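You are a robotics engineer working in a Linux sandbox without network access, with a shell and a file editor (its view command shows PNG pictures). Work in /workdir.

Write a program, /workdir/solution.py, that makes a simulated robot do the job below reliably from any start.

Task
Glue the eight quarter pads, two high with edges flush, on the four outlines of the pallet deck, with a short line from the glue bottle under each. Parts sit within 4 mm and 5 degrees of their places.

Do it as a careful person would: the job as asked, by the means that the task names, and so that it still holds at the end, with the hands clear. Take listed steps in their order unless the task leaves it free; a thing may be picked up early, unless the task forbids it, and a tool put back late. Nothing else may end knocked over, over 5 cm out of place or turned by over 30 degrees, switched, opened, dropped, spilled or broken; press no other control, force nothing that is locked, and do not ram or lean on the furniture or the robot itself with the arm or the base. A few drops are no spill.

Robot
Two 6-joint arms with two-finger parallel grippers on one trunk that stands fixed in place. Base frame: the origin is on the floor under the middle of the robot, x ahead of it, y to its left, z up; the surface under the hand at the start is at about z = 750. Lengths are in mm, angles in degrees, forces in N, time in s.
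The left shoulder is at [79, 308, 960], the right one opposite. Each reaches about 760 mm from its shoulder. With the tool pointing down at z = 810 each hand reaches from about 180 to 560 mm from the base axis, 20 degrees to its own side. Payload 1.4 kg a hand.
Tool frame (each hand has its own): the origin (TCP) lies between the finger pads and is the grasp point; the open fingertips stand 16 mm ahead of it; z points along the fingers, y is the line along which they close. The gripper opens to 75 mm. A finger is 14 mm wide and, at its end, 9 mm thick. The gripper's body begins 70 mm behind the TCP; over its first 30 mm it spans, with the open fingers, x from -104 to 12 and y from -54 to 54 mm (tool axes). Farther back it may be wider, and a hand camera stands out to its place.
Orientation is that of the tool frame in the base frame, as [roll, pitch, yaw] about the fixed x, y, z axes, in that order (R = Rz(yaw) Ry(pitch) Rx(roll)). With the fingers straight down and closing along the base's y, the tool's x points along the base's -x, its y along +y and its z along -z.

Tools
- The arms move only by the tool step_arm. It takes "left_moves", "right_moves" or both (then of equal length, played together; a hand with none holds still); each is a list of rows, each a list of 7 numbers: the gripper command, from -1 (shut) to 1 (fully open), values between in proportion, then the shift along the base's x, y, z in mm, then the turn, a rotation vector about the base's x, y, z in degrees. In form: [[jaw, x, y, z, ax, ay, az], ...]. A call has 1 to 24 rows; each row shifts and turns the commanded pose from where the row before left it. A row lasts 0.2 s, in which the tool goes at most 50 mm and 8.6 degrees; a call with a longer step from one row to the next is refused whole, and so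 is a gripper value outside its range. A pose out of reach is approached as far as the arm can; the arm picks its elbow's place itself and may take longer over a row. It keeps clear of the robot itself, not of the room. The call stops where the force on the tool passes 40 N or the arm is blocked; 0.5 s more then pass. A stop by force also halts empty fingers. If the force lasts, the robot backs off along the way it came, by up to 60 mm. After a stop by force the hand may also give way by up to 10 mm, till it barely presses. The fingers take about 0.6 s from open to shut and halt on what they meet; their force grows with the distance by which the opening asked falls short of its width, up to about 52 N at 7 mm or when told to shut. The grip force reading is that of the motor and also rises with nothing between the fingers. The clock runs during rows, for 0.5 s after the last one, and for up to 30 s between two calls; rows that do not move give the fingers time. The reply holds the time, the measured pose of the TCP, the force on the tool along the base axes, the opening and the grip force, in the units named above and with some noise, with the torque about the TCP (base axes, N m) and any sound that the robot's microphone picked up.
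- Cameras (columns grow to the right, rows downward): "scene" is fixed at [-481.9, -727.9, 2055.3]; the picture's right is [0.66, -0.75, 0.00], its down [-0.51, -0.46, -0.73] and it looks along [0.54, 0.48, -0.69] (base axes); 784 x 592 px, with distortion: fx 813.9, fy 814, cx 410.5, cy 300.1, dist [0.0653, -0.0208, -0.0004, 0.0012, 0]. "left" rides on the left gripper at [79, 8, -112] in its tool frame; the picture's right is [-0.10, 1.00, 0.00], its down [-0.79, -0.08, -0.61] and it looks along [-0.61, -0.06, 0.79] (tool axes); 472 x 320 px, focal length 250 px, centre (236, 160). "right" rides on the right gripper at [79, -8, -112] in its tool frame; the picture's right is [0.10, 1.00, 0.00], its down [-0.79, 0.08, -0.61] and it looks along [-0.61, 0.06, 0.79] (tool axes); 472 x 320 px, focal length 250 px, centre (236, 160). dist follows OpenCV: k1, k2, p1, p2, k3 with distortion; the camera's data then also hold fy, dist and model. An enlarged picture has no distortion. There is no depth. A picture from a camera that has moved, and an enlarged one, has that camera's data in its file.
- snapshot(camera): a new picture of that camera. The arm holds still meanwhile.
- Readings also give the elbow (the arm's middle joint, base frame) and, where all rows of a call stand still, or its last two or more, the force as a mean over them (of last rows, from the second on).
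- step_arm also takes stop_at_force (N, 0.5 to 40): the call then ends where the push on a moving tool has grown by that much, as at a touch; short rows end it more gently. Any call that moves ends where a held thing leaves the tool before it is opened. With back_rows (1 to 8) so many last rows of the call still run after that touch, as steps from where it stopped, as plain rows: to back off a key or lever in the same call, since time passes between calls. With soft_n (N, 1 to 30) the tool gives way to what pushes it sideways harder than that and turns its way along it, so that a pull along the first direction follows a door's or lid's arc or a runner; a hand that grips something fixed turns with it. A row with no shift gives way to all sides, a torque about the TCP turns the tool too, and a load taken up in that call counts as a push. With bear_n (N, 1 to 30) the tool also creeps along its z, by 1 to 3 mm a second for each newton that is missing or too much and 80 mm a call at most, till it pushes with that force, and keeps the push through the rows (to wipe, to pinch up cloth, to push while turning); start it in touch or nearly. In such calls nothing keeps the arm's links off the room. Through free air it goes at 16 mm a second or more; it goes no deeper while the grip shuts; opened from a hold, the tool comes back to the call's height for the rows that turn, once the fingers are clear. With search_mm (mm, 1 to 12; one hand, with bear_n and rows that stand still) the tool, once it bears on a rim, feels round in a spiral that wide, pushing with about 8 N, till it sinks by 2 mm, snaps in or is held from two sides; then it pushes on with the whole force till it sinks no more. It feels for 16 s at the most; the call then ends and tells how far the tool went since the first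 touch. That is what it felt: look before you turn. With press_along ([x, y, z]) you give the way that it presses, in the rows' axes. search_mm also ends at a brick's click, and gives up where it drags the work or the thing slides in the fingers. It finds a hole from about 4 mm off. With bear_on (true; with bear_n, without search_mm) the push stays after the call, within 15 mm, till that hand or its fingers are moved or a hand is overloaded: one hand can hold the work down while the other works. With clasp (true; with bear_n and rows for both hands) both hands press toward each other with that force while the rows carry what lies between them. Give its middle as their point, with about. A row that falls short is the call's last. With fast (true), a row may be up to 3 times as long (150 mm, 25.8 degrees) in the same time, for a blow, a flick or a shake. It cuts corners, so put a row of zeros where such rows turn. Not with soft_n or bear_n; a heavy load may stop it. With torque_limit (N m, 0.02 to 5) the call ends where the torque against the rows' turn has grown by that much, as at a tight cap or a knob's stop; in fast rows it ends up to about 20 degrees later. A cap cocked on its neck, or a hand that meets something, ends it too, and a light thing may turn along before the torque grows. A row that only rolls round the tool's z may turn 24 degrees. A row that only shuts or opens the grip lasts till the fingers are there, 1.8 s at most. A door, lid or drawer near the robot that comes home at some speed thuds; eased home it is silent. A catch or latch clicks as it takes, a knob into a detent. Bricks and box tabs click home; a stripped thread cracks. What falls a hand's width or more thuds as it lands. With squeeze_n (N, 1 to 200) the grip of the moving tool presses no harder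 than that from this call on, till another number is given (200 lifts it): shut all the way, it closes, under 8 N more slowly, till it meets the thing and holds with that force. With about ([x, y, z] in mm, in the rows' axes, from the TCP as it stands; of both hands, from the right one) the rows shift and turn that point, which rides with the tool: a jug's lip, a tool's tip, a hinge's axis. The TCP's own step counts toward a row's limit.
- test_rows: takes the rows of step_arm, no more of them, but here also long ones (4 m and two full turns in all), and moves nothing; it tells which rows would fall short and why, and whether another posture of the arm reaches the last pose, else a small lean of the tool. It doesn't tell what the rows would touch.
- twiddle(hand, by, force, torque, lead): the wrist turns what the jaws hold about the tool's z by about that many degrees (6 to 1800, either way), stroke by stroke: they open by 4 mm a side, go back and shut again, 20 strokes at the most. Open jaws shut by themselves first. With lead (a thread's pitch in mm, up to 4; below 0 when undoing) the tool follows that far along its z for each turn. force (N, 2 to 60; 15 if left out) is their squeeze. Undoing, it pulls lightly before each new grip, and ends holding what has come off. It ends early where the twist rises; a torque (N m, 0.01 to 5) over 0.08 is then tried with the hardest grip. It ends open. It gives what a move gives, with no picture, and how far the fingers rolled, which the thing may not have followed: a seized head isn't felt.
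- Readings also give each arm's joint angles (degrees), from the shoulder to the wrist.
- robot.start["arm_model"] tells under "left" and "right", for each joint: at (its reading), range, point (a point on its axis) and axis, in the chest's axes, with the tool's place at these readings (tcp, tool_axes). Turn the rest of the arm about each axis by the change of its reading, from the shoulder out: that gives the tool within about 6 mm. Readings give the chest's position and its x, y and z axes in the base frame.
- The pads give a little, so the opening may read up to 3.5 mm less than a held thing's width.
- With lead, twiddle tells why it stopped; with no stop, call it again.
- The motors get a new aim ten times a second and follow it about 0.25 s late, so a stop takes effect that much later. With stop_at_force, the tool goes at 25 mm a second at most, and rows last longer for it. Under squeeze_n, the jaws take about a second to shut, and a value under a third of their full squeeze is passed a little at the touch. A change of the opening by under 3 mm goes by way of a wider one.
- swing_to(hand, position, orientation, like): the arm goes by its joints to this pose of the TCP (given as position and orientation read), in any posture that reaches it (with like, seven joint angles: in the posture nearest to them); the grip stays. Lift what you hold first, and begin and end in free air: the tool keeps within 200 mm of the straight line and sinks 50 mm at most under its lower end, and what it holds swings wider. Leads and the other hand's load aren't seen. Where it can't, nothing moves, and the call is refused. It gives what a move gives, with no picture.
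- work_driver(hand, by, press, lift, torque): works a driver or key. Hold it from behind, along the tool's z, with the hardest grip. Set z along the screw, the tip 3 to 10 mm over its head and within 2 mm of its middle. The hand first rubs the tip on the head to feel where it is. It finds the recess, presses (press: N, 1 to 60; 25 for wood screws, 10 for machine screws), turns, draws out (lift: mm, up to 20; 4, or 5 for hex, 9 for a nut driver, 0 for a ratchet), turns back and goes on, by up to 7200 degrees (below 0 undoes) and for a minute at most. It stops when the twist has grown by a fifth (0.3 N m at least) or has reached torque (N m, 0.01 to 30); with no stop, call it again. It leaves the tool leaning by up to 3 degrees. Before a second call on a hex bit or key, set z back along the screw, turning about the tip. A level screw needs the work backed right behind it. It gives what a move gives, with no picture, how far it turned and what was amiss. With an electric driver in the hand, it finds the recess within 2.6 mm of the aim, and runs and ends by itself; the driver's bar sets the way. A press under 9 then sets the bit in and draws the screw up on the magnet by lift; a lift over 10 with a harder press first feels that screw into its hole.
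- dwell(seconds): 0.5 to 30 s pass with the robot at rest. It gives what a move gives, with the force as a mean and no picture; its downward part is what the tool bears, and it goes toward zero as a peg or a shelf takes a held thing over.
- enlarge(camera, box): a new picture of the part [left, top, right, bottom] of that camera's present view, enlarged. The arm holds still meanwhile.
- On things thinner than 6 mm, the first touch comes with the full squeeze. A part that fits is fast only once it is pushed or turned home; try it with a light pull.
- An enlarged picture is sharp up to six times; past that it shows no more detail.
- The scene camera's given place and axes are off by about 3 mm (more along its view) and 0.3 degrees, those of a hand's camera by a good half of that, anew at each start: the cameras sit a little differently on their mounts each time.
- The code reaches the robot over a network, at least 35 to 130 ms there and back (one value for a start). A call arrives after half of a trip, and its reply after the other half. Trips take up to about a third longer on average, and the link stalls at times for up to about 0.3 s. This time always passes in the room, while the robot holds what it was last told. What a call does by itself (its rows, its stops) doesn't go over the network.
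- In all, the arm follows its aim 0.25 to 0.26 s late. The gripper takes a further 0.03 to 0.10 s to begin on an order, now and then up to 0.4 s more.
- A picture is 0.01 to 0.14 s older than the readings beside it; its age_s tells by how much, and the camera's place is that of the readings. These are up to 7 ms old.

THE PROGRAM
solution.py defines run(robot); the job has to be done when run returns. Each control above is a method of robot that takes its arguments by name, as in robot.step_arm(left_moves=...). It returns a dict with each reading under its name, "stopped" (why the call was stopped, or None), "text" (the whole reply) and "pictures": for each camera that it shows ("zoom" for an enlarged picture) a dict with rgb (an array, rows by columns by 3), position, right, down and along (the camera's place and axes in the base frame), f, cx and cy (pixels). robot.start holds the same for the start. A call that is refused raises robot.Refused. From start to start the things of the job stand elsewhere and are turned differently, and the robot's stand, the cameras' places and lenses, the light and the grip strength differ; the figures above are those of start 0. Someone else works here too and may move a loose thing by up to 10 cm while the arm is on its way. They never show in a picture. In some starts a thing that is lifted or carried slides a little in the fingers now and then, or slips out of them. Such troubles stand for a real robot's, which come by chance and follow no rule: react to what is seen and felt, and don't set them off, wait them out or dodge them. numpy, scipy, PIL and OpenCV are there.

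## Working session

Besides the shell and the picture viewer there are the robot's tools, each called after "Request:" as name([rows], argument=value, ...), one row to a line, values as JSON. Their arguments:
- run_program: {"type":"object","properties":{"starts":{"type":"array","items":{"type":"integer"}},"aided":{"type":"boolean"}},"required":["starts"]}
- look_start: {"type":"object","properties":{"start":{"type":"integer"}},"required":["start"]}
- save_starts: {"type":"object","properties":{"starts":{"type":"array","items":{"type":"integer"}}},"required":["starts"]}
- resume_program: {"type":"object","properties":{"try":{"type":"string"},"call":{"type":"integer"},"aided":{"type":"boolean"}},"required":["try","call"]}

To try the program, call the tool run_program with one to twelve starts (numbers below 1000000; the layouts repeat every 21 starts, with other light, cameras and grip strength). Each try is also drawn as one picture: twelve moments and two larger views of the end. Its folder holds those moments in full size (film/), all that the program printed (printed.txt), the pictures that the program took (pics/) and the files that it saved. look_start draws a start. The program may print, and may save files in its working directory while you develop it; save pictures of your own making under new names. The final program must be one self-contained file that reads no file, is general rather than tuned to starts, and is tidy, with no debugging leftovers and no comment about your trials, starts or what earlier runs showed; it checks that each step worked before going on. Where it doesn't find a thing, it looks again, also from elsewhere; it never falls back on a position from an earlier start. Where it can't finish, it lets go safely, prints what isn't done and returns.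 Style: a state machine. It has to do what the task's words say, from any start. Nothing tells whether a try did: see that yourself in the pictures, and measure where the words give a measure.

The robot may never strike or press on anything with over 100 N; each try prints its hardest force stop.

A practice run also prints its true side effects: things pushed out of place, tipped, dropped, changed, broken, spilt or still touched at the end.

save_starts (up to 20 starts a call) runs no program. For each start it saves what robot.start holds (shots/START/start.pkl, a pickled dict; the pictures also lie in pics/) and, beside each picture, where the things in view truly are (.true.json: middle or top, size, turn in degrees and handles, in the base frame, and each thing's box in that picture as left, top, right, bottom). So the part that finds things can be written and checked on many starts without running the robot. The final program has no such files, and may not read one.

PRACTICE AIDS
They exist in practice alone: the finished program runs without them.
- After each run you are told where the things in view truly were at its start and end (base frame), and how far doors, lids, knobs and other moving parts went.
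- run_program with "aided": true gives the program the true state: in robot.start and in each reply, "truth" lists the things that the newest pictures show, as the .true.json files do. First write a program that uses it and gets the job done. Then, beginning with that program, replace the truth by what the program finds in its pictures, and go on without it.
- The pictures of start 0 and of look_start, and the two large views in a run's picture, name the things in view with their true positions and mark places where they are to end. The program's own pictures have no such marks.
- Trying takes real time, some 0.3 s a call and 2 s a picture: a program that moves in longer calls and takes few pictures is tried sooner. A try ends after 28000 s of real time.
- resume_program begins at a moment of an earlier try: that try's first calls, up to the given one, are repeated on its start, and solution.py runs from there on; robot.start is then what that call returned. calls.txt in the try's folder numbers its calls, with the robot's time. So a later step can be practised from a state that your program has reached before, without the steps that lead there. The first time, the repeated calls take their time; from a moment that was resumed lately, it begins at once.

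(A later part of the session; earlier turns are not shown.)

```bash
cd /workdir; ls; ls src dev; wc -l src/*; cat src/10_base* src/20_vision*
```

```text
dev
pics
runs
shots
solution.py
src
start0
tmp
dev:
__pycache__
an1.pkl
an1.py
an2.py
an3.py
an4.py
an5.py
b_collect.py
b_test.py
b_test2.py
build.sh
cal.pkl
e1.py
e2.py
e_bond.py
e_bond2.py
e_truth.py
ed.py
f1.py
f2.py
f3.py
f4.py
f5.py
g1.py
g2.py
g3.py
g4.py
g_collect.py
g_show.py
g_test.py
job.py
l_collect.py
l_test.py
l_test2.py
l_test3.py
l_test4.py
layouts.py
lib0.py
lint.py
logwrap.py
m1.py
m10.py
m11.py
m2.py
m3.py
m4.py
m5.py
m6.py
m7.py
m8.py
m9.py
m_collect.py
m_lib.py
reach.py
rect.py
resume.py
s_test.py
score.py
t1.py
t10.py
t11.py
t12.py
t13.py
t14.py
t15.py
t16.py
t17.py
t18.py
t19.py
t2.py
t20.py
t21.py
t22.py
t23.py
t24.py
t25.py
t26.py
t27.py
t28.py
t29.py
t3.py
t30.py
t31.py
t32.py
t33.py
t34.py
t35.py
t36.py
t37.py
t38.py
t39.py
t4.py
t40.py
t5.py
t6.py
t7.py
t8.py
t9.py
t_cal.py
t_deck0.py
t_det.py
t_det2.py
t_plan.py
t_sight.py
util.py
vis0.py
x_body.py
x_collect.py
x_exp1.py
x_far.py
x_look.py
x_plate.py
x_probe.py
x_run.py
x_side.py
x_steps.py

src:
10_base.py
20_vision.py
30_arm.py
40_plan.py
50_job.py
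   250 src/10_base.py
   405 src/20_vision.py
   335 src/30_arm.py
   521 src/40_plan.py
   528 src/50_job.py
  2039 total
"""Glue eight quarter pads, two high and flush, on the four outlines of the pallet deck.

The job is a state machine (class Job, at the end). Lengths are in mm and angles in degrees.
Poses are 4 x 4 matrices in the base frame; most helpers also take stacks of them.
"""
import re
from collections import namedtuple
from dataclasses import dataclass
from itertools import product

import cv2
import numpy as np
from numpy.linalg import inv, norm
from scipy.optimize import least_squares, linear_sum_assignment
from scipy.spatial.transform import Rotation

# ------------------------------------------------------------------------------------ the things

TABLE = 750.0
PAD = np.array([50.0, 26.5, 15.0])          # half sizes; a pad's frame lies in its middle
LINER = 1.2                                 # the thickness of its top and bottom sheets
DECK = np.array([150.0, 100.0, 7.5])        # half sizes; the deck's frame lies on its top
DECK_TOP = 773.0
PROPPED = 4.4                               # the deck's slope with its far part on the jig's stops
OUTLINES = [(x, y) for y in (61.5, -61.5) for x in (-88.0, 88.0)]
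OUTLINE = (51.5, 28.0)                      # half sizes, to the middle of the printed line
BOTTLE_RADIUS = 21.0                        # the bottle's frame lies at its tip, which points down
BOTTLE_LENGTH = 142.0
LABEL = (78.0, 128.0)                       # the black band, measured from the tip
HOLDER_FLOOR, HOLDER_RIM = 768.0, 821.0
BENCH = ((-425.0, 470.0), (-150.0, 380.0))  # the free work top round the deck, in the deck's frame


class Trouble(Exception):
    """A step didn't work as it should."""


# -------------------------------------------------------------------------------------- geometry

X, Y, Z = 0, 1, 2


def shift(x=0.0, y=0.0, z=0.0):
    offset = np.stack(np.broadcast_arrays(x, y, z), -1)
    pose = np.tile(np.eye(4), offset.shape[:-1] + (1, 1))
    pose[..., :3, 3] = offset
    return pose


def turn(axis, degrees):
    angle = np.radians(degrees)
    pose = np.tile(np.eye(4), np.shape(angle) + (1, 1))
    i, j = (axis + 1) % 3, (axis + 2) % 3
    pose[..., i, i] = pose[..., j, j] = np.cos(angle)
    pose[..., j, i], pose[..., i, j] = np.sin(angle), -np.sin(angle)
    return pose


def twist(step):
    """The pose for a shift and a rotation vector (six numbers)."""
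    step = np.asarray(step, float)
    pose = shift(*step[..., :3].T)
    pose[..., :3, :3] = Rotation.from_rotvec(step[..., 3:], degrees=True).as_matrix()
    return pose


def untwist(pose):
    rotation = Rotation.from_matrix(pose[..., :3, :3]).as_rotvec(degrees=True)
    return np.concatenate([pose[..., :3, 3], rotation], -1)


def step_between(a, b):
    """The shift and the turn, along the base axes, that lead from one pose to another."""
    step = untwist(b @ inv(a))
    step[..., :3] = b[..., :3, 3] - a[..., :3, 3]
    return step


def apply(pose, points):
    return np.asarray(points) @ np.swapaxes(pose[..., :3, :3], -1, -2) + pose[..., None, :3, 3]


def flat(x, y, z, yaw=0.0):
    return shift(x, y, z) @ turn(Z, yaw)


def heading(vector):
    return np.degrees(np.arctan2(vector[..., 1], vector[..., 0]))


def levelled(pose, z):
    return flat(pose[0, 3], pose[1, 3], z, heading(pose[:3, 0]))


def apart(a, b):
    """The distance between two poses as seen from above."""
    return norm(a[..., :2, 3] - b[..., :2, 3], axis=-1)


def likeness(poses, others):
    """For each pose: 1 for each of the others that it equals, and less for one that it is near to."""
    return sum(np.exp(-norm((poses - other)[..., :3, :] * [90, 90, 90, 1], axis=(-2, -1)) / 35) for other in others)


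def raised(pose, by):
    return shift(z=by) @ pose


def combinations(*values):
    return np.array(list(product(*values)), float).T


def pointing(tilt):
    """Fingers down and leaning towards +x by tilt, with the camera on the -x side."""
    return turn(Y, 180.0 - np.asarray(tilt))


# An upright solid in its own frame: a box of half sizes `half`, its sides rounded out by `radius`.
Solid = namedtuple("Solid", "pose half radius", defaults=(0.0,))


def block(frame, xs, ys, zs):
    low, high = np.array([xs, ys, zs], float).T
    return Solid(frame @ shift(*(low + high) / 2), (high - low) / 2)


def column(place, radius, bottom, top):
    middle = shift(place[0, 3], place[1, 3], (bottom + top) / 2)
    return Solid(middle, np.array([0.0, 0.0, (top - bottom) / 2]), radius)


def distance(points, solids):
    """The signed distance from each point to the nearest of the solids."""
    def outside(a, b):
        return np.hypot(np.maximum(a, 0), np.maximum(b, 0)) + np.minimum(np.maximum(a, b), 0)

    nearest = np.full(points.shape[:-1], np.inf)
    for pose, half, radius in solids:
        d = np.abs((points - pose[:3, 3]) @ pose[:3, :3]) - half
        nearest = np.minimum(nearest, outside(outside(d[..., 0], d[..., 1]) - radius, d[..., 2]))
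    return nearest


def rim(half, spacing, gap=0.0):
    """Points along the sides of a rectangle at z = 0, and their outward normals."""
    points, normals = [], []
    for axis, sign in product((X, Y), (-1, 1)):
        length = half[1 - axis] - gap
        for along in np.linspace(-length, length, int(2 * length / spacing) + 1):
            normals.append(sign * np.eye(3)[axis])
            points.append(normals[-1] * half[axis] + np.eye(3)[1 - axis] * along)
    return np.array(points), np.array(normals)


# ------------------------------------------------------------------------------------ kinematics

UPPER_ARM, FOREARM, FOREARM_BEND = 264.0, np.hypot(245, 60), np.degrees(np.arctan2(60, 245))
WRIST_TO_TCP = shift(44.0, 0.0, 166.3)
LONGEST_SPAN = 513.5        # from shoulder to forearm's end; the elbow is never quite straight
JOINT_RANGE = np.array([[-148, -88, FOREARM_BEND + 12, -86, 3, -117], [173, 118, 173, 86, 177, 117]])
JOINT_STIFFNESS = np.array([80, 80, 80, 10, 10, 10.0])      # N m per radian
JOINT_FRICTION = np.array([0.24, 0.72, 0.52, 0.46, 0.28, 0.38])   # as a lag in degrees
FINGERTIP = 16.0
SHELF = block(np.eye(4), (-78, 161), (-431, 431), (802, 864))    # the robot's own shoulder plate


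def finger(sign, opening):
    """The corners of one finger's cross-sections, in the tool frame."""
    sections = ((FINGERTIP, -7, 7, 9), (0, -17, 7, 9), (-22, -39, 9, 13),
                (-42, -65, 10, 19), (-49, -93, 11, 21), (-70, -93, 12, 27))
    return np.array([(x, sign * (opening / 2 + y), z)
                     for z, back, front, thick in sections for x in (back, front) for y in (0, thick)])


class Chain:
    """The kinematics of one arm (side 1: left, -1: right), whose stand may be a little off."""

    def __init__(self, side, stand_error=np.zeros(6)):
        self.side = side
        self.stand = shift(60.0, 300.0 * side, 960.0) @ twist(stand_error)

    def links(self, q):
        """The frames of shoulder, elbow, forearm's end, wrist and tool."""
        q = np.moveaxis(np.asarray(q), -1, 0)
        shoulder = self.stand @ turn(Z, -self.side * q[0]) @ shift(20.0)
        elbow = shoulder @ turn(Y, q[1]) @ shift(z=UPPER_ARM)
        forearm = elbow @ turn(Y, q[2] - 90) @ shift(245.0, 0.0, 60.0)
        wrist = forearm @ turn(Y, q[3] - 90) @ shift(z=-74.0)
        hand = wrist @ turn(X, self.side * (q[4] - 90)) @ turn(Z, self.side * q[5]) @ turn(Y, 180.0)
        return shoulder, elbow, forearm, wrist, hand @ WRIST_TO_TCP

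    def forward(self, q):
        return self.links(q)[-1]

    def inverse(self, pose):
        """The joint angles for a tool pose; out of reach, the arm is stretched towards it."""
        def corner(a, b, opposite):
            return np.degrees(np.arccos(np.clip((a * a + b * b - opposite ** 2) / (2 * a * b), -1, 1)))

        hand = inv(self.stand) @ pose @ inv(WRIST_TO_TCP)
        wrist = hand[..., :3, 3]
        swing = heading(wrist)
        r = turn(Z, -swing) @ hand @ turn(Y, 180.0)
        pitch = np.arctan2(r[..., 0, 2], r[..., 2, 2])
        lean = -np.degrees(np.arcsin(np.clip(r[..., 1, 2], -1, 1)))
        spin = np.degrees(np.arctan2(r[..., 1, 0], r[..., 1, 1]))
        out = norm(wrist[..., :2], axis=-1) - 20 + 74 * np.sin(pitch)
        up = wrist[..., 2] + 74 * np.cos(pitch)
        span = np.minimum(np.hypot(out, up), LONGEST_SPAN)
        shoulder = np.degrees(np.arctan2(out, up)) - corner(UPPER_ARM, span, FOREARM)
        elbow = 180 - corner(UPPER_ARM, FOREARM, span) + FOREARM_BEND
        nod = np.degrees(pitch) - shoulder - elbow + 180
        return np.stack([-self.side * swing, shoulder, elbow, nod, 90 + self.side * lean, self.side * spin], -1)

    def weight_moments(self, q):
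        """How hard the arm's own weight bears on each joint, in rough units."""
        frames = self.links(q)
        r = [(frame[..., :3, 3] * frames[0][..., :3, 0]).sum(-1) / 100 for frame in frames]
        masses = [((r[0] + r[1]) / 2, 1.4), ((r[1] + r[2]) / 2, 1.0), (r[3], 0.8), ((r[3] + r[4]) / 2, 0.7)]
        moments = [sum((at - r[j]) * mass for at, mass in masses[j:]) for j in range(3)]
        sideways = 0.6 * self.side * (frames[4][..., :3, 2] * frames[0][..., :3, 1]).sum(-1)
        return np.stack([0 * sideways, *moments, sideways, 0 * sideways], -1)

    def give(self, q, force, point):
        """How far the joints give way when the hand exerts a force at a point of the tool frame."""
        places = apply(self.forward(q[:, None] + np.vstack([np.zeros(6), 0.01 * np.eye(6)])), [point])[:, :, 0]
        levers = (places[:, 1:] - places[:, :1]) / np.radians(0.01) / 1000
        return np.degrees(levers @ np.asarray(force, float) / JOINT_STIFFNESS)

    def guard_gap(self, q, opening):
        """How far the fingers are from where the robot, which goes by its motors, shuns its own shelf."""
        sections = np.reshape([finger(sign, opening) for sign in (-1, 1)], (2, -1, 4, 3))
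        points = np.linspace(sections[:, :-1], sections[:, 1:], 3).reshape(-1, 3)
        points[points[:, X] > 0, X] *= 0.6
        return distance(apply(self.forward(q), points), [SHELF]).min(-1) - 7.5

    def clearance(self, q, opening, solids, load=None):
        """The gap between the solids and balls that cover the arm, its hand and what that holds."""
        shoulder, elbow, forearm, wrist, tool = self.links(q)
        hand = [(*point, 1.5) for sign in (-1, 1) for point in finger(sign, opening)]
        hand += [(x, y, -87, 21) for x in (-88, -60, -32, -4) for y in (-45, -15, 15, 45)]
        hand += [(-44, 0, -128, 42), (-44, 0, -166, 42), (40, 0, -115, 16), (84, 0, -119, 29)]
        hand = np.array(hand, float) if load is None else np.vstack([hand, load])
        centres = np.concatenate([apply(tool, hand[:, :3]), apply(wrist, [(55, 0, 0)]), apply(elbow, [(0, 0, 0)]),
                                  apply(forearm, [(0, 0, 0), (-70, 0, 0), (-140, 0, 0)])], -2)
        upper_arm = np.linspace(raised(shoulder, -90.0)[..., :3, 3], elbow[..., :3, 3], 8, axis=-2)
        camera = apply(tool, [(84, 0, -119)])
        camera_gap = np.minimum(norm(upper_arm - camera, axis=-1).min(-1) - 104, camera[..., 0, Z] - 26 - TABLE)
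        return np.minimum((distance(centres, solids) - np.r_[hand[:, 3], 44, 50, 45, 40, 40]).min(-1), camera_gap)


# ---------------------------------------------------------------------------------------- vision

# Points on the edges of a model, with the way along each edge, the way out, and what it looks like.
Edges = namedtuple("Edges", "points along outward respond")
Fit = namedtuple("Fit", "pose shown found information")


def camera_pose(picture):
    pose = shift(*picture["position"])
    pose[:3, :3] = np.array([picture["right"], picture["down"], picture["along"]]).T
    return pose


def shape_of(solid):
    """Points all over the box round a solid."""
    return apply(solid.pose, combinations(*[np.linspace(-1, 1, 7)] * 3).T * (solid.half + [solid.radius, solid.radius, 0]))


class View:
    """A picture, the pose of its camera, and the part of it that the robot's own hand leaves free."""

    def __init__(self, picture, camera, body, fingers):
        self.rgb = np.asarray(picture["rgb"], np.float32)
        self.smooth = cv2.GaussianBlur(self.rgb, (0, 0), 0.7)
        self.camera, self.eye = camera, camera[:3, 3]
        self.focal = np.array([picture["f"], picture.get("fy", picture["f"])])
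        self.centre = np.array([picture["cx"], picture["cy"]]) - 0.5
        self.dist = picture.get("dist", np.zeros(5))
        self.frame = np.zeros(self.rgb.shape[:2], np.uint8)
        self.frame[3:-3, 3:-3] = 1
        self.beyond_body = self.without(body, self.frame)
        self.free = self.without(fingers, self.beyond_body)

    def pixels(self, points):
        local = (points - self.eye) @ self.camera[:3, :3]
        ray = np.clip(local[..., :2] / np.maximum(local[..., 2:], 1.0), -3, 3)
        u, v = ray[..., 0], ray[..., 1]
        k1, k2, p1, p2, k3 = self.dist
        r = np.minimum(u * u + v * v, 0.6)
        gain = 1 + r * (k1 + r * (k2 + r * k3))
        bent = np.stack([u * gain + 2 * p1 * u * v + p2 * (r + 2 * u * u),
                         v * gain + 2 * p2 * u * v + p1 * (r + 2 * v * v)], -1)
        return bent * self.focal + self.centre

    def without(self, shapes, mask=None, margin=2):
        """The free part of the picture, less these convex shapes (each a set of points) and a margin."""
        mask = (self.free if mask is None else mask).copy()
        for shape in shapes:
            ahead = shape[(shape - self.eye) @ self.camera[:3, 2] > 0]
            if len(ahead):
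                outline = cv2.convexHull(np.round(self.pixels(ahead)).astype(np.int32))
                cv2.fillConvexPoly(mask, outline, 0)
                cv2.polylines(mask, [outline], True, 0, 2 * margin + 1)
        return mask

    def sample(self, image, pixels):
        grid = pixels.reshape(-1, pixels.shape[-2], 2).astype(np.float32)
< truncated lines 448-519 >
...ar.max(1, keepdims=True), 0)
    found = (weight.sum(1) > 0) & (peak > 0) & (peak < len(steps) - 1)
    offset = (weight * steps).sum(1) / (weight.sum(1) + 1e-9)
    moved = view.pixels(apply(pose @ twist(np.eye(6) * 0.01), edges.points))
    slope = ((moved - at) * across).sum(-1).T / 0.01
    return offset[found], slope[found]


def track(view, pose, model, spread, reaches=(8, 5, 3, 2.5)):
    """Fit a model to the picture. `model(pose)` lists its edges in view; `spread` is the doubt
    about the given pose, for the shift along and the turn about its own axes."""
    prior = np.diag(1 / (np.asarray(spread, float) + 1e-4) ** 2)
    state = np.zeros(6)
    for reach in reaches:
        now = pose @ twist(state)
        groups = [edges for edges in model(now) if len(edges.points)]
        if not groups:
            return Fit(pose, 0, 0, prior)
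        offset, slope = (np.concatenate(part) for part in zip(*[measure(view, now, e, reach) for e in groups]))
        step, scale = np.zeros(6), float(reach)
        for _ in range(6):
            weight = 1 / (1 + ((offset - slope @ step) / scale) ** 2) ** 2
            information = slope.T @ (slope * weight[:, None]) + prior
            step = np.linalg.solve(information, slope.T @ (offset * weight) - prior @ state)
            scale = max(0.7 * scale, reach / 3)
        state += step
    found = int((np.abs(offset - slope @ step) < 1.0).sum())
    return Fit(pose @ twist(state), sum(len(edges.points) for edges in groups), found, information)


def flat_edges(view, pose, points, normals, respond, mask):
    keep = view.shows(apply(pose, points), mask)
    return Edges(points[keep], np.cross([0, 0, 1.0], normals[keep]), normals[keep], respond)


def outline_edges(view, frame, place, mask=None):
    """The printed outline round `place`, which is given in `frame`."""
    points, normals = rim(OUTLINE, 4.0, 3.0)
    return flat_edges(view, frame, apply(place, points), normals, printed_line, mask)


def foot_edges(view, frame, place, mask):
    """The outer edge of an outline, which is all that shows of it round a laid pad."""
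    points, normals = rim(np.add(OUTLINE, 1.3), 4.0, 3.0)
    return flat_edges(view, frame, apply(place, points), -normals, cardboard_edge, mask)


def top_edges(view, frame, pad=np.eye(4), mask=None):
    """The edges of the top of a pad, whose pose is given in `frame`."""
    points, normals = rim(PAD, 4.0, 3.0)
    return flat_edges(view, frame, apply(pad @ shift(z=PAD[Z]), points), normals @ pad[:3, :3].T, cardboard_edge, mask)


def by_contrast(view, frame, edges):
    """Split the edges of a top into strong ones, over a side face in view, and those that may be faint."""
    points, along, outward, _ = edges
    towards = apply(inv(frame), [view.eye]) - points
    strong = (towards * outward).sum(1) > 0.12 * norm(towards, axis=1)
    return [Edges(points[strong] - [0, 0, LINER / 2], along[strong], outward[strong], cardboard_edge),
            Edges(points[~strong], along[~strong], outward[~strong], faint_edge)]


def rectangles(view, evidence, plane, area, half, cell, least):
    """Rectangles in an area of a level plane that the evidence (an image, -1 to 1) fills, best first."""
    xs, ys = (np.arange(low - 60, high + 60, cell) for low, high in area)
    points = apply(plane, np.stack(np.broadcast_arrays(xs, ys[:, None], 0.0), -1))
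    steep = view.eye[Z] - plane[Z, 3] > 0.25 * norm(points - view.eye, axis=-1)
    plan = (view.sample(evidence, view.pixels(points)) * steep).astype(np.float32)
    size = int(norm(half[:2]) / cell) + 5
    u, v = np.meshgrid(*[np.arange(-size, size + 1) * cell] * 2)
    angles = np.arange(0, 180, 10.0)
    scores = []
    for angle in np.radians(angles):
        beyond = np.maximum(np.abs(u * np.cos(angle) + v * np.sin(angle)) - half[X],
                            np.abs(v * np.cos(angle) - u * np.sin(angle)) - half[Y])
        inside, round_it = beyond < 0, (beyond > 0.5 * cell) & (beyond < 3 * cell)
        pattern = inside / inside.sum() - 0.6 * round_it / round_it.sum()
        scores.append(cv2.filter2D(plan, -1, pattern.astype(np.float32), borderType=cv2.BORDER_CONSTANT))
    best, which = np.max(scores, 0), np.argmax(scores, 0)
    found = []
    while best.max() > least and len(found) < 14:
        row, col = np.unravel_index(best.argmax(), best.shape)
        found.append(plane @ flat(xs[col], ys[row], 0.0, angles[which[row, col]]))
        best[np.hypot(xs - xs[col], ys[:, None] - ys[row]) < 1.7 * half[Y]] = -1
    return found


def fit_deck(view, guess):
    """The bare deck near a rough guess, by its four outlines; None if they aren't there."""
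    def model(pose):
        return [outline_edges(view, pose, shift(x, y)) for x, y in OUTLINES]

    starts = [guess @ shift(x, y) for x, y in ((0, 0), (12, 0), (-12, 0), (0, 12), (0, -12))]
    fits = [track(view, start, model, (30, 30, 20, 4, 4, 6), (12, 12, 8, 5, 3, 2.5)) for start in starts]
    fit = max(fits, key=lambda fit: fit.found)
    return fit if fit.found > max(110, 0.5 * fit.shown) else None


def deck_candidates(view):
    """Large cardboard rectangles within the robot's reach, with their y axes away from it."""
    found = rectangles(view, view.cardboard() * view.free, shift(z=DECK_TOP), ((0, 750), (-750, 750)), DECK + 8, 7.0, 0.3)
    found = [pose for pose in found if norm(pose[:2, 3]) < 720][:3]
    return [pose if pose[:2, 1] @ pose[:2, 3] > 0 else pose @ turn(Z, 180.0) for pose in found]


def fit_pad(view, guess, spread=(15, 15, 2, 0.3, 0.3, 15), reaches=(8, 5, 3, 2.5), mask=None, least=42):
    """A loose pad near a guess; None unless most of its top's edges are found."""
    fit = track(view, guess, lambda pose: [top_edges(view, pose, mask=mask)], spread, reaches)
    if fit.found < max(least, 0.7 * fit.shown):
        return None
    points, normals = rim(PAD, 10.0, 6.0)
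    towards = apply(inv(fit.pose), [view.eye]) - points
    facing = (towards * normals).sum(1) > 0.2 * norm(towards, axis=1)
    top = view.sample(view.rgb, view.pixels(apply(fit.pose, points - 8 * normals + [0, 0, PAD[Z]])))[:, 0]
    sides = view.sample(view.rgb, view.pixels(apply(fit.pose, points)))[facing, 0]
    return fit if len(sides) == 0 or np.median(sides) < 0.75 * np.median(top) else None


def agreement(view, poses, edges, gap):
    """For each pose, how well the picture shows cardboard that ends at these edges (0 to 1),
    going by the colours `gap` pixels to either side."""
    at = view.pixels(apply(poses, edges.points))
    along = view.pixels(apply(poses, edges.points + edges.along)) - at
    across = along[..., ::-1] * [gap, -gap] / (norm(along, axis=-1, keepdims=True) + 1e-9)
    out = view.pixels(apply(poses[0], edges.points + edges.outward)) - at[0]
    across *= np.sign((out * across[0]).sum(-1, keepdims=True))
    inside, outside = view.sample(view.smooth, at - across), view.sample(view.smooth, at + across)
    tinted = np.clip((orange(inside) / (inside[..., 0] + 8) - 0.25) / 0.15, 0, 1)
    return (tinted * np.tanh(norm(np.log((outside + 8) / (inside + 8)), axis=-1) / 0.5)).mean(1)


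def search(view, guess, edges, spread):
    """Find cardboard far from a guess, by trying many poses and closing in on the best of them."""
    random, spread = np.random.default_rng(0), np.asarray(spread, float)
    best = np.zeros((1, 6))
    for scatter, gap in ((1.0, 6.0), (0.35, 4.5), (0.2, 3.0), (0.12, 2.0), (0.07, 1.5), (0.04, 1.5)):
        states = best[random.integers(len(best), size=1500)] + scatter * spread * random.normal(size=(1500, 6))
        states[:len(best)] = best
        scores = agreement(view, guess @ twist(states), edges, gap)
        order = np.argsort(0.004 * ((states / (spread + 1e-6)) ** 2).sum(1) - scores)[:40]
        best = states[order]
    return guess @ twist(best[0]), scores[order[0]]


def held_edges(view, pose):
    """The edges of a held pad: those of its top and, where its near end shows, of both liners there."""
    points, along, outward, _ = top_edges(view, pose, mask=view.beyond_body)
    if apply(inv(pose), [view.eye])[0, X] < -PAD[X]:
        points[outward[:, X] < 0, Z] -= LINER
    if apply(inv(pose), [view.eye])[0, X] < -PAD[X] - 10:
        low = np.linspace(-PAD, PAD * [-1, 1, -1], 22)[1:-1]
        low = low[view.shows(apply(pose, low), view.frame)]
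        points, along, outward = map(np.vstack, ((points, low), (along, 0 * low + [0, 1, 0]), (outward, 0 * low + [0, 0, -1])))
    return Edges(points, along, outward, cardboard_end)


def fit_held_pad(view, guess):
    """The pad between the fingers, where it should be or else slid some way."""
    pose, score = search(view, guess, held_edges(view, guess), (3.0, 1.0, 6.0, 0.4, 6.0, 0.5))
    fit = track(view, pose, lambda pose: [held_edges(view, pose)], (1.5, 0.5, 1.5, 0.3, 1.0, 0.3), (3, 2.5, 2))
    return fit if score > 0.4 and fit.found >= 0.4 * fit.shown else None


def follow_slide(view, pose):
    """The pose of a held pad: the given one, unless the picture shows that it has slid down."""
    slides = np.r_[0, -3:20:0.5]
    scores = agreement(view, pose @ shift(z=-slides), held_edges(view, pose), 1.0)
    slide = slides[scores.argmax()]
    if slide <= 1.5 or scores.max() < scores[np.abs(slides) <= 1].max() + 0.05:
        return pose
    return track(view, pose @ shift(z=-slide), lambda pose: [held_edges(view, pose)],
                 (1.0, 0.3, 1.0, 0.1, 0.6, 0.2), (3, 2.5, 2)).pose


def pad_has_gone(view, pose):
    """Whether the near end of a pad's top, right under the hand, is no longer where it was."""
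    points, along, outward, respond = held_edges(view, pose)
    near = outward[:, X] < 0
    if near.sum() < 6 or apply(inv(pose), [view.eye])[0, X] > -PAD[X] - 10:
        return False
    offsets, _ = measure(view, pose, Edges(points[near], along[near], outward[near], respond), 9)
    return (np.abs(offsets) < 7).sum() < 0.5 * near.sum()


def pad_lies_at(view, pose, mask):
    """Whether the edges of a pad's top show at this pose, where its dark sides set them off."""
    edges = by_contrast(view, pose, top_edges(view, pose, mask=mask))[0]
    return len(edges.points) >= 6 and (np.abs(measure(view, pose, edges, 7)[0]) < 4).sum() >= 0.5 * len(edges.points)


def glue_on(view, surface):
    """For each millimetre along a pad's place, how many across it are white."""
    x, y = np.meshgrid(np.arange(-45.0, 46), np.arange(-22.0, 23))
    colour = view.sample(view.rgb, view.pixels(apply(surface, np.stack([x, y, 0 * x + 1], -1))))
    blue = colour[..., 2] / (colour[..., 0] + 1)
    return ((blue > np.median(blue) + 0.2) & (colour[..., 2] > 1.25 * np.median(colour[..., 2]))).sum(0)


def bottle_edges(view, pose, pivot=0.0):
    """The two ends of the bottle's black band and the bottle's sides, in a frame `pivot` above its tip."""
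    eye = apply(inv(pose), [view.eye])[0]
    edge_on = np.degrees(np.arccos(BOTTLE_RADIUS / max(norm(eye[:2]), BOTTLE_RADIUS)))
    ends = combinations(np.linspace(-0.75, 0.75, 13) * edge_on, LABEL)
    sides = combinations((-edge_on, edge_on), np.r_[56:76:3, 82:126:5])
    groups = []
    for (angle, z), respond in ((ends, label_edge), (sides, faint_edge)):
        frames = flat(0.0, 0.0, z - pivot, heading(eye) + angle) @ shift(BOTTLE_RADIUS)
        frames = frames[view.shows(apply(pose, frames[:, :3, 3]))]
        radial, around, up, points = np.moveaxis(frames[:, :3], -1, 0)
        away = up * np.sign(points[:, Z:] + pivot - np.mean(LABEL))
        groups.append(Edges(points, around, away, respond) if respond is label_edge else Edges(points, up, radial, respond))
    return groups


def shade(view, bottles, heights):
    """For each of these poses of the bottle, how light its near side is at those heights."""
    facing = bottles @ turn(Z, heading(apply(inv(bottles), [view.eye])[:, 0]))
    z, angle = combinations(heights, np.radians([-50, -17, 17, 50]))
    points = apply(facing, np.c_[BOTTLE_RADIUS * np.cos(angle), BOTTLE_RADIUS * np.sin(angle), z])
    return np.percentile(view.sample(view.rgb, view.pixels(points)).mean(-1), 40, axis=1)


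def fit_bottle(view, guess, spread=(15, 15, 1.5, 0.3, 0.3, 0), reaches=(8, 5, 3, 2.5), share=0.7):
    fit = track(view, guess, lambda pose: bottle_edges(view, pose), spread, reaches)
    return fit if fit.found >= max(20, share * fit.shown) else None


def fit_held_bottle(view, guess):
    """The bottle between the fingers, where it should be or else slid and turned some way."""
    pivot = LABEL[1] - 20
    hinge = inv(guess)[:3, :3] @ view.tool[:3, Y]
    fits = []
    for pitch in (0, -10, 10):
        poses = guess @ shift(z=pivot) @ twist([0, 0, 0, *pitch * hinge]) @ shift(z=np.arange(-44.0, 12) - pivot)
        body = np.min([shade(view, poses, [LABEL[0] - below]) for below in (2, 6, 10)], 0)
        start = poses[np.argmax(body / (shade(view, poses, [LABEL[0] + 2, LABEL[0] + 5]) + 15))]
        fits.append(track(view, start @ shift(z=pivot), lambda pose: bottle_edges(view, pose, pivot),
                          (4, 2, 4, 1.5, 5, 0), (12, 8, 5, 3, 2.5)))
        if fits[0].found >= max(30, 0.85 * fits[0].shown):
            break
    fit = max(fits, key=lambda fit: fit.found - 0.5 * fit.shown)
    return fit._replace(pose=fit.pose @ shift(z=-pivot)) if fit.found >= max(20, 0.55 * fit.shown) else None


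def find_bottle(view, frame):
    """The bottle, upright in its holder, anywhere on the bench; None if the picture doesn't show it."""
    x, y = combinations(*[np.arange(*span, 4.0) for span in BENCH])
    tips = apply(frame, np.c_[x, y, 0 * x + HOLDER_FLOOR - TABLE])
    caps = (tips + [0, 0, BOTTLE_LENGTH]).reshape(len(np.unique(x)), -1, 3)
    colour = view.sample(view.rgb, view.pixels(caps)).reshape(-1, 3)
    tips = tips[view.shows(caps).ravel() & (colour.min(1) > 0.7 * colour.max(1)) & (colour.min(1) > 110)]
    if not len(tips):
        return None
    poses = shift(*tips.T)
    band = np.maximum(shade(view, poses, [LABEL[0] + 5, LABEL[0] + 9]), shade(view, poses, [LABEL[1] - 5, LABEL[1] - 9]))
    score = np.minimum(shade(view, poses, [LABEL[0] - 6]), shade(view, poses, [LABEL[1] + 6])) / (band + 15)
    for _ in range(3):
        best = poses[score.argmax()]
        fit = fit_bottle(view, best) if score.max() > 1.3 else None
        if fit and fit.shown > 45:
            return fit
        score[apart(poses, best) < 25] = 0
    return None


def find_pads(view, frame, deck, hidden=()):
    """The pads that lie flat on the bench, as far as the picture shows them beside the hidden shapes."""
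    mask = view.without(hidden)
    evidence = view.cardboard() * view.without([shape_of(Solid(deck, DECK + [10, 12, -7]))], mask)
    found = []
    for top in rectangles(view, evidence, raised(frame, 2 * PAD[Z]), BENCH, PAD, 4.0, 0.65):
        fit = fit_pad(view, raised(top, -PAD[Z]), mask=mask)
        if fit and all(apart(fit.pose, other) > 45 for other in found):
            found.append(fit.pose)
    return found
```

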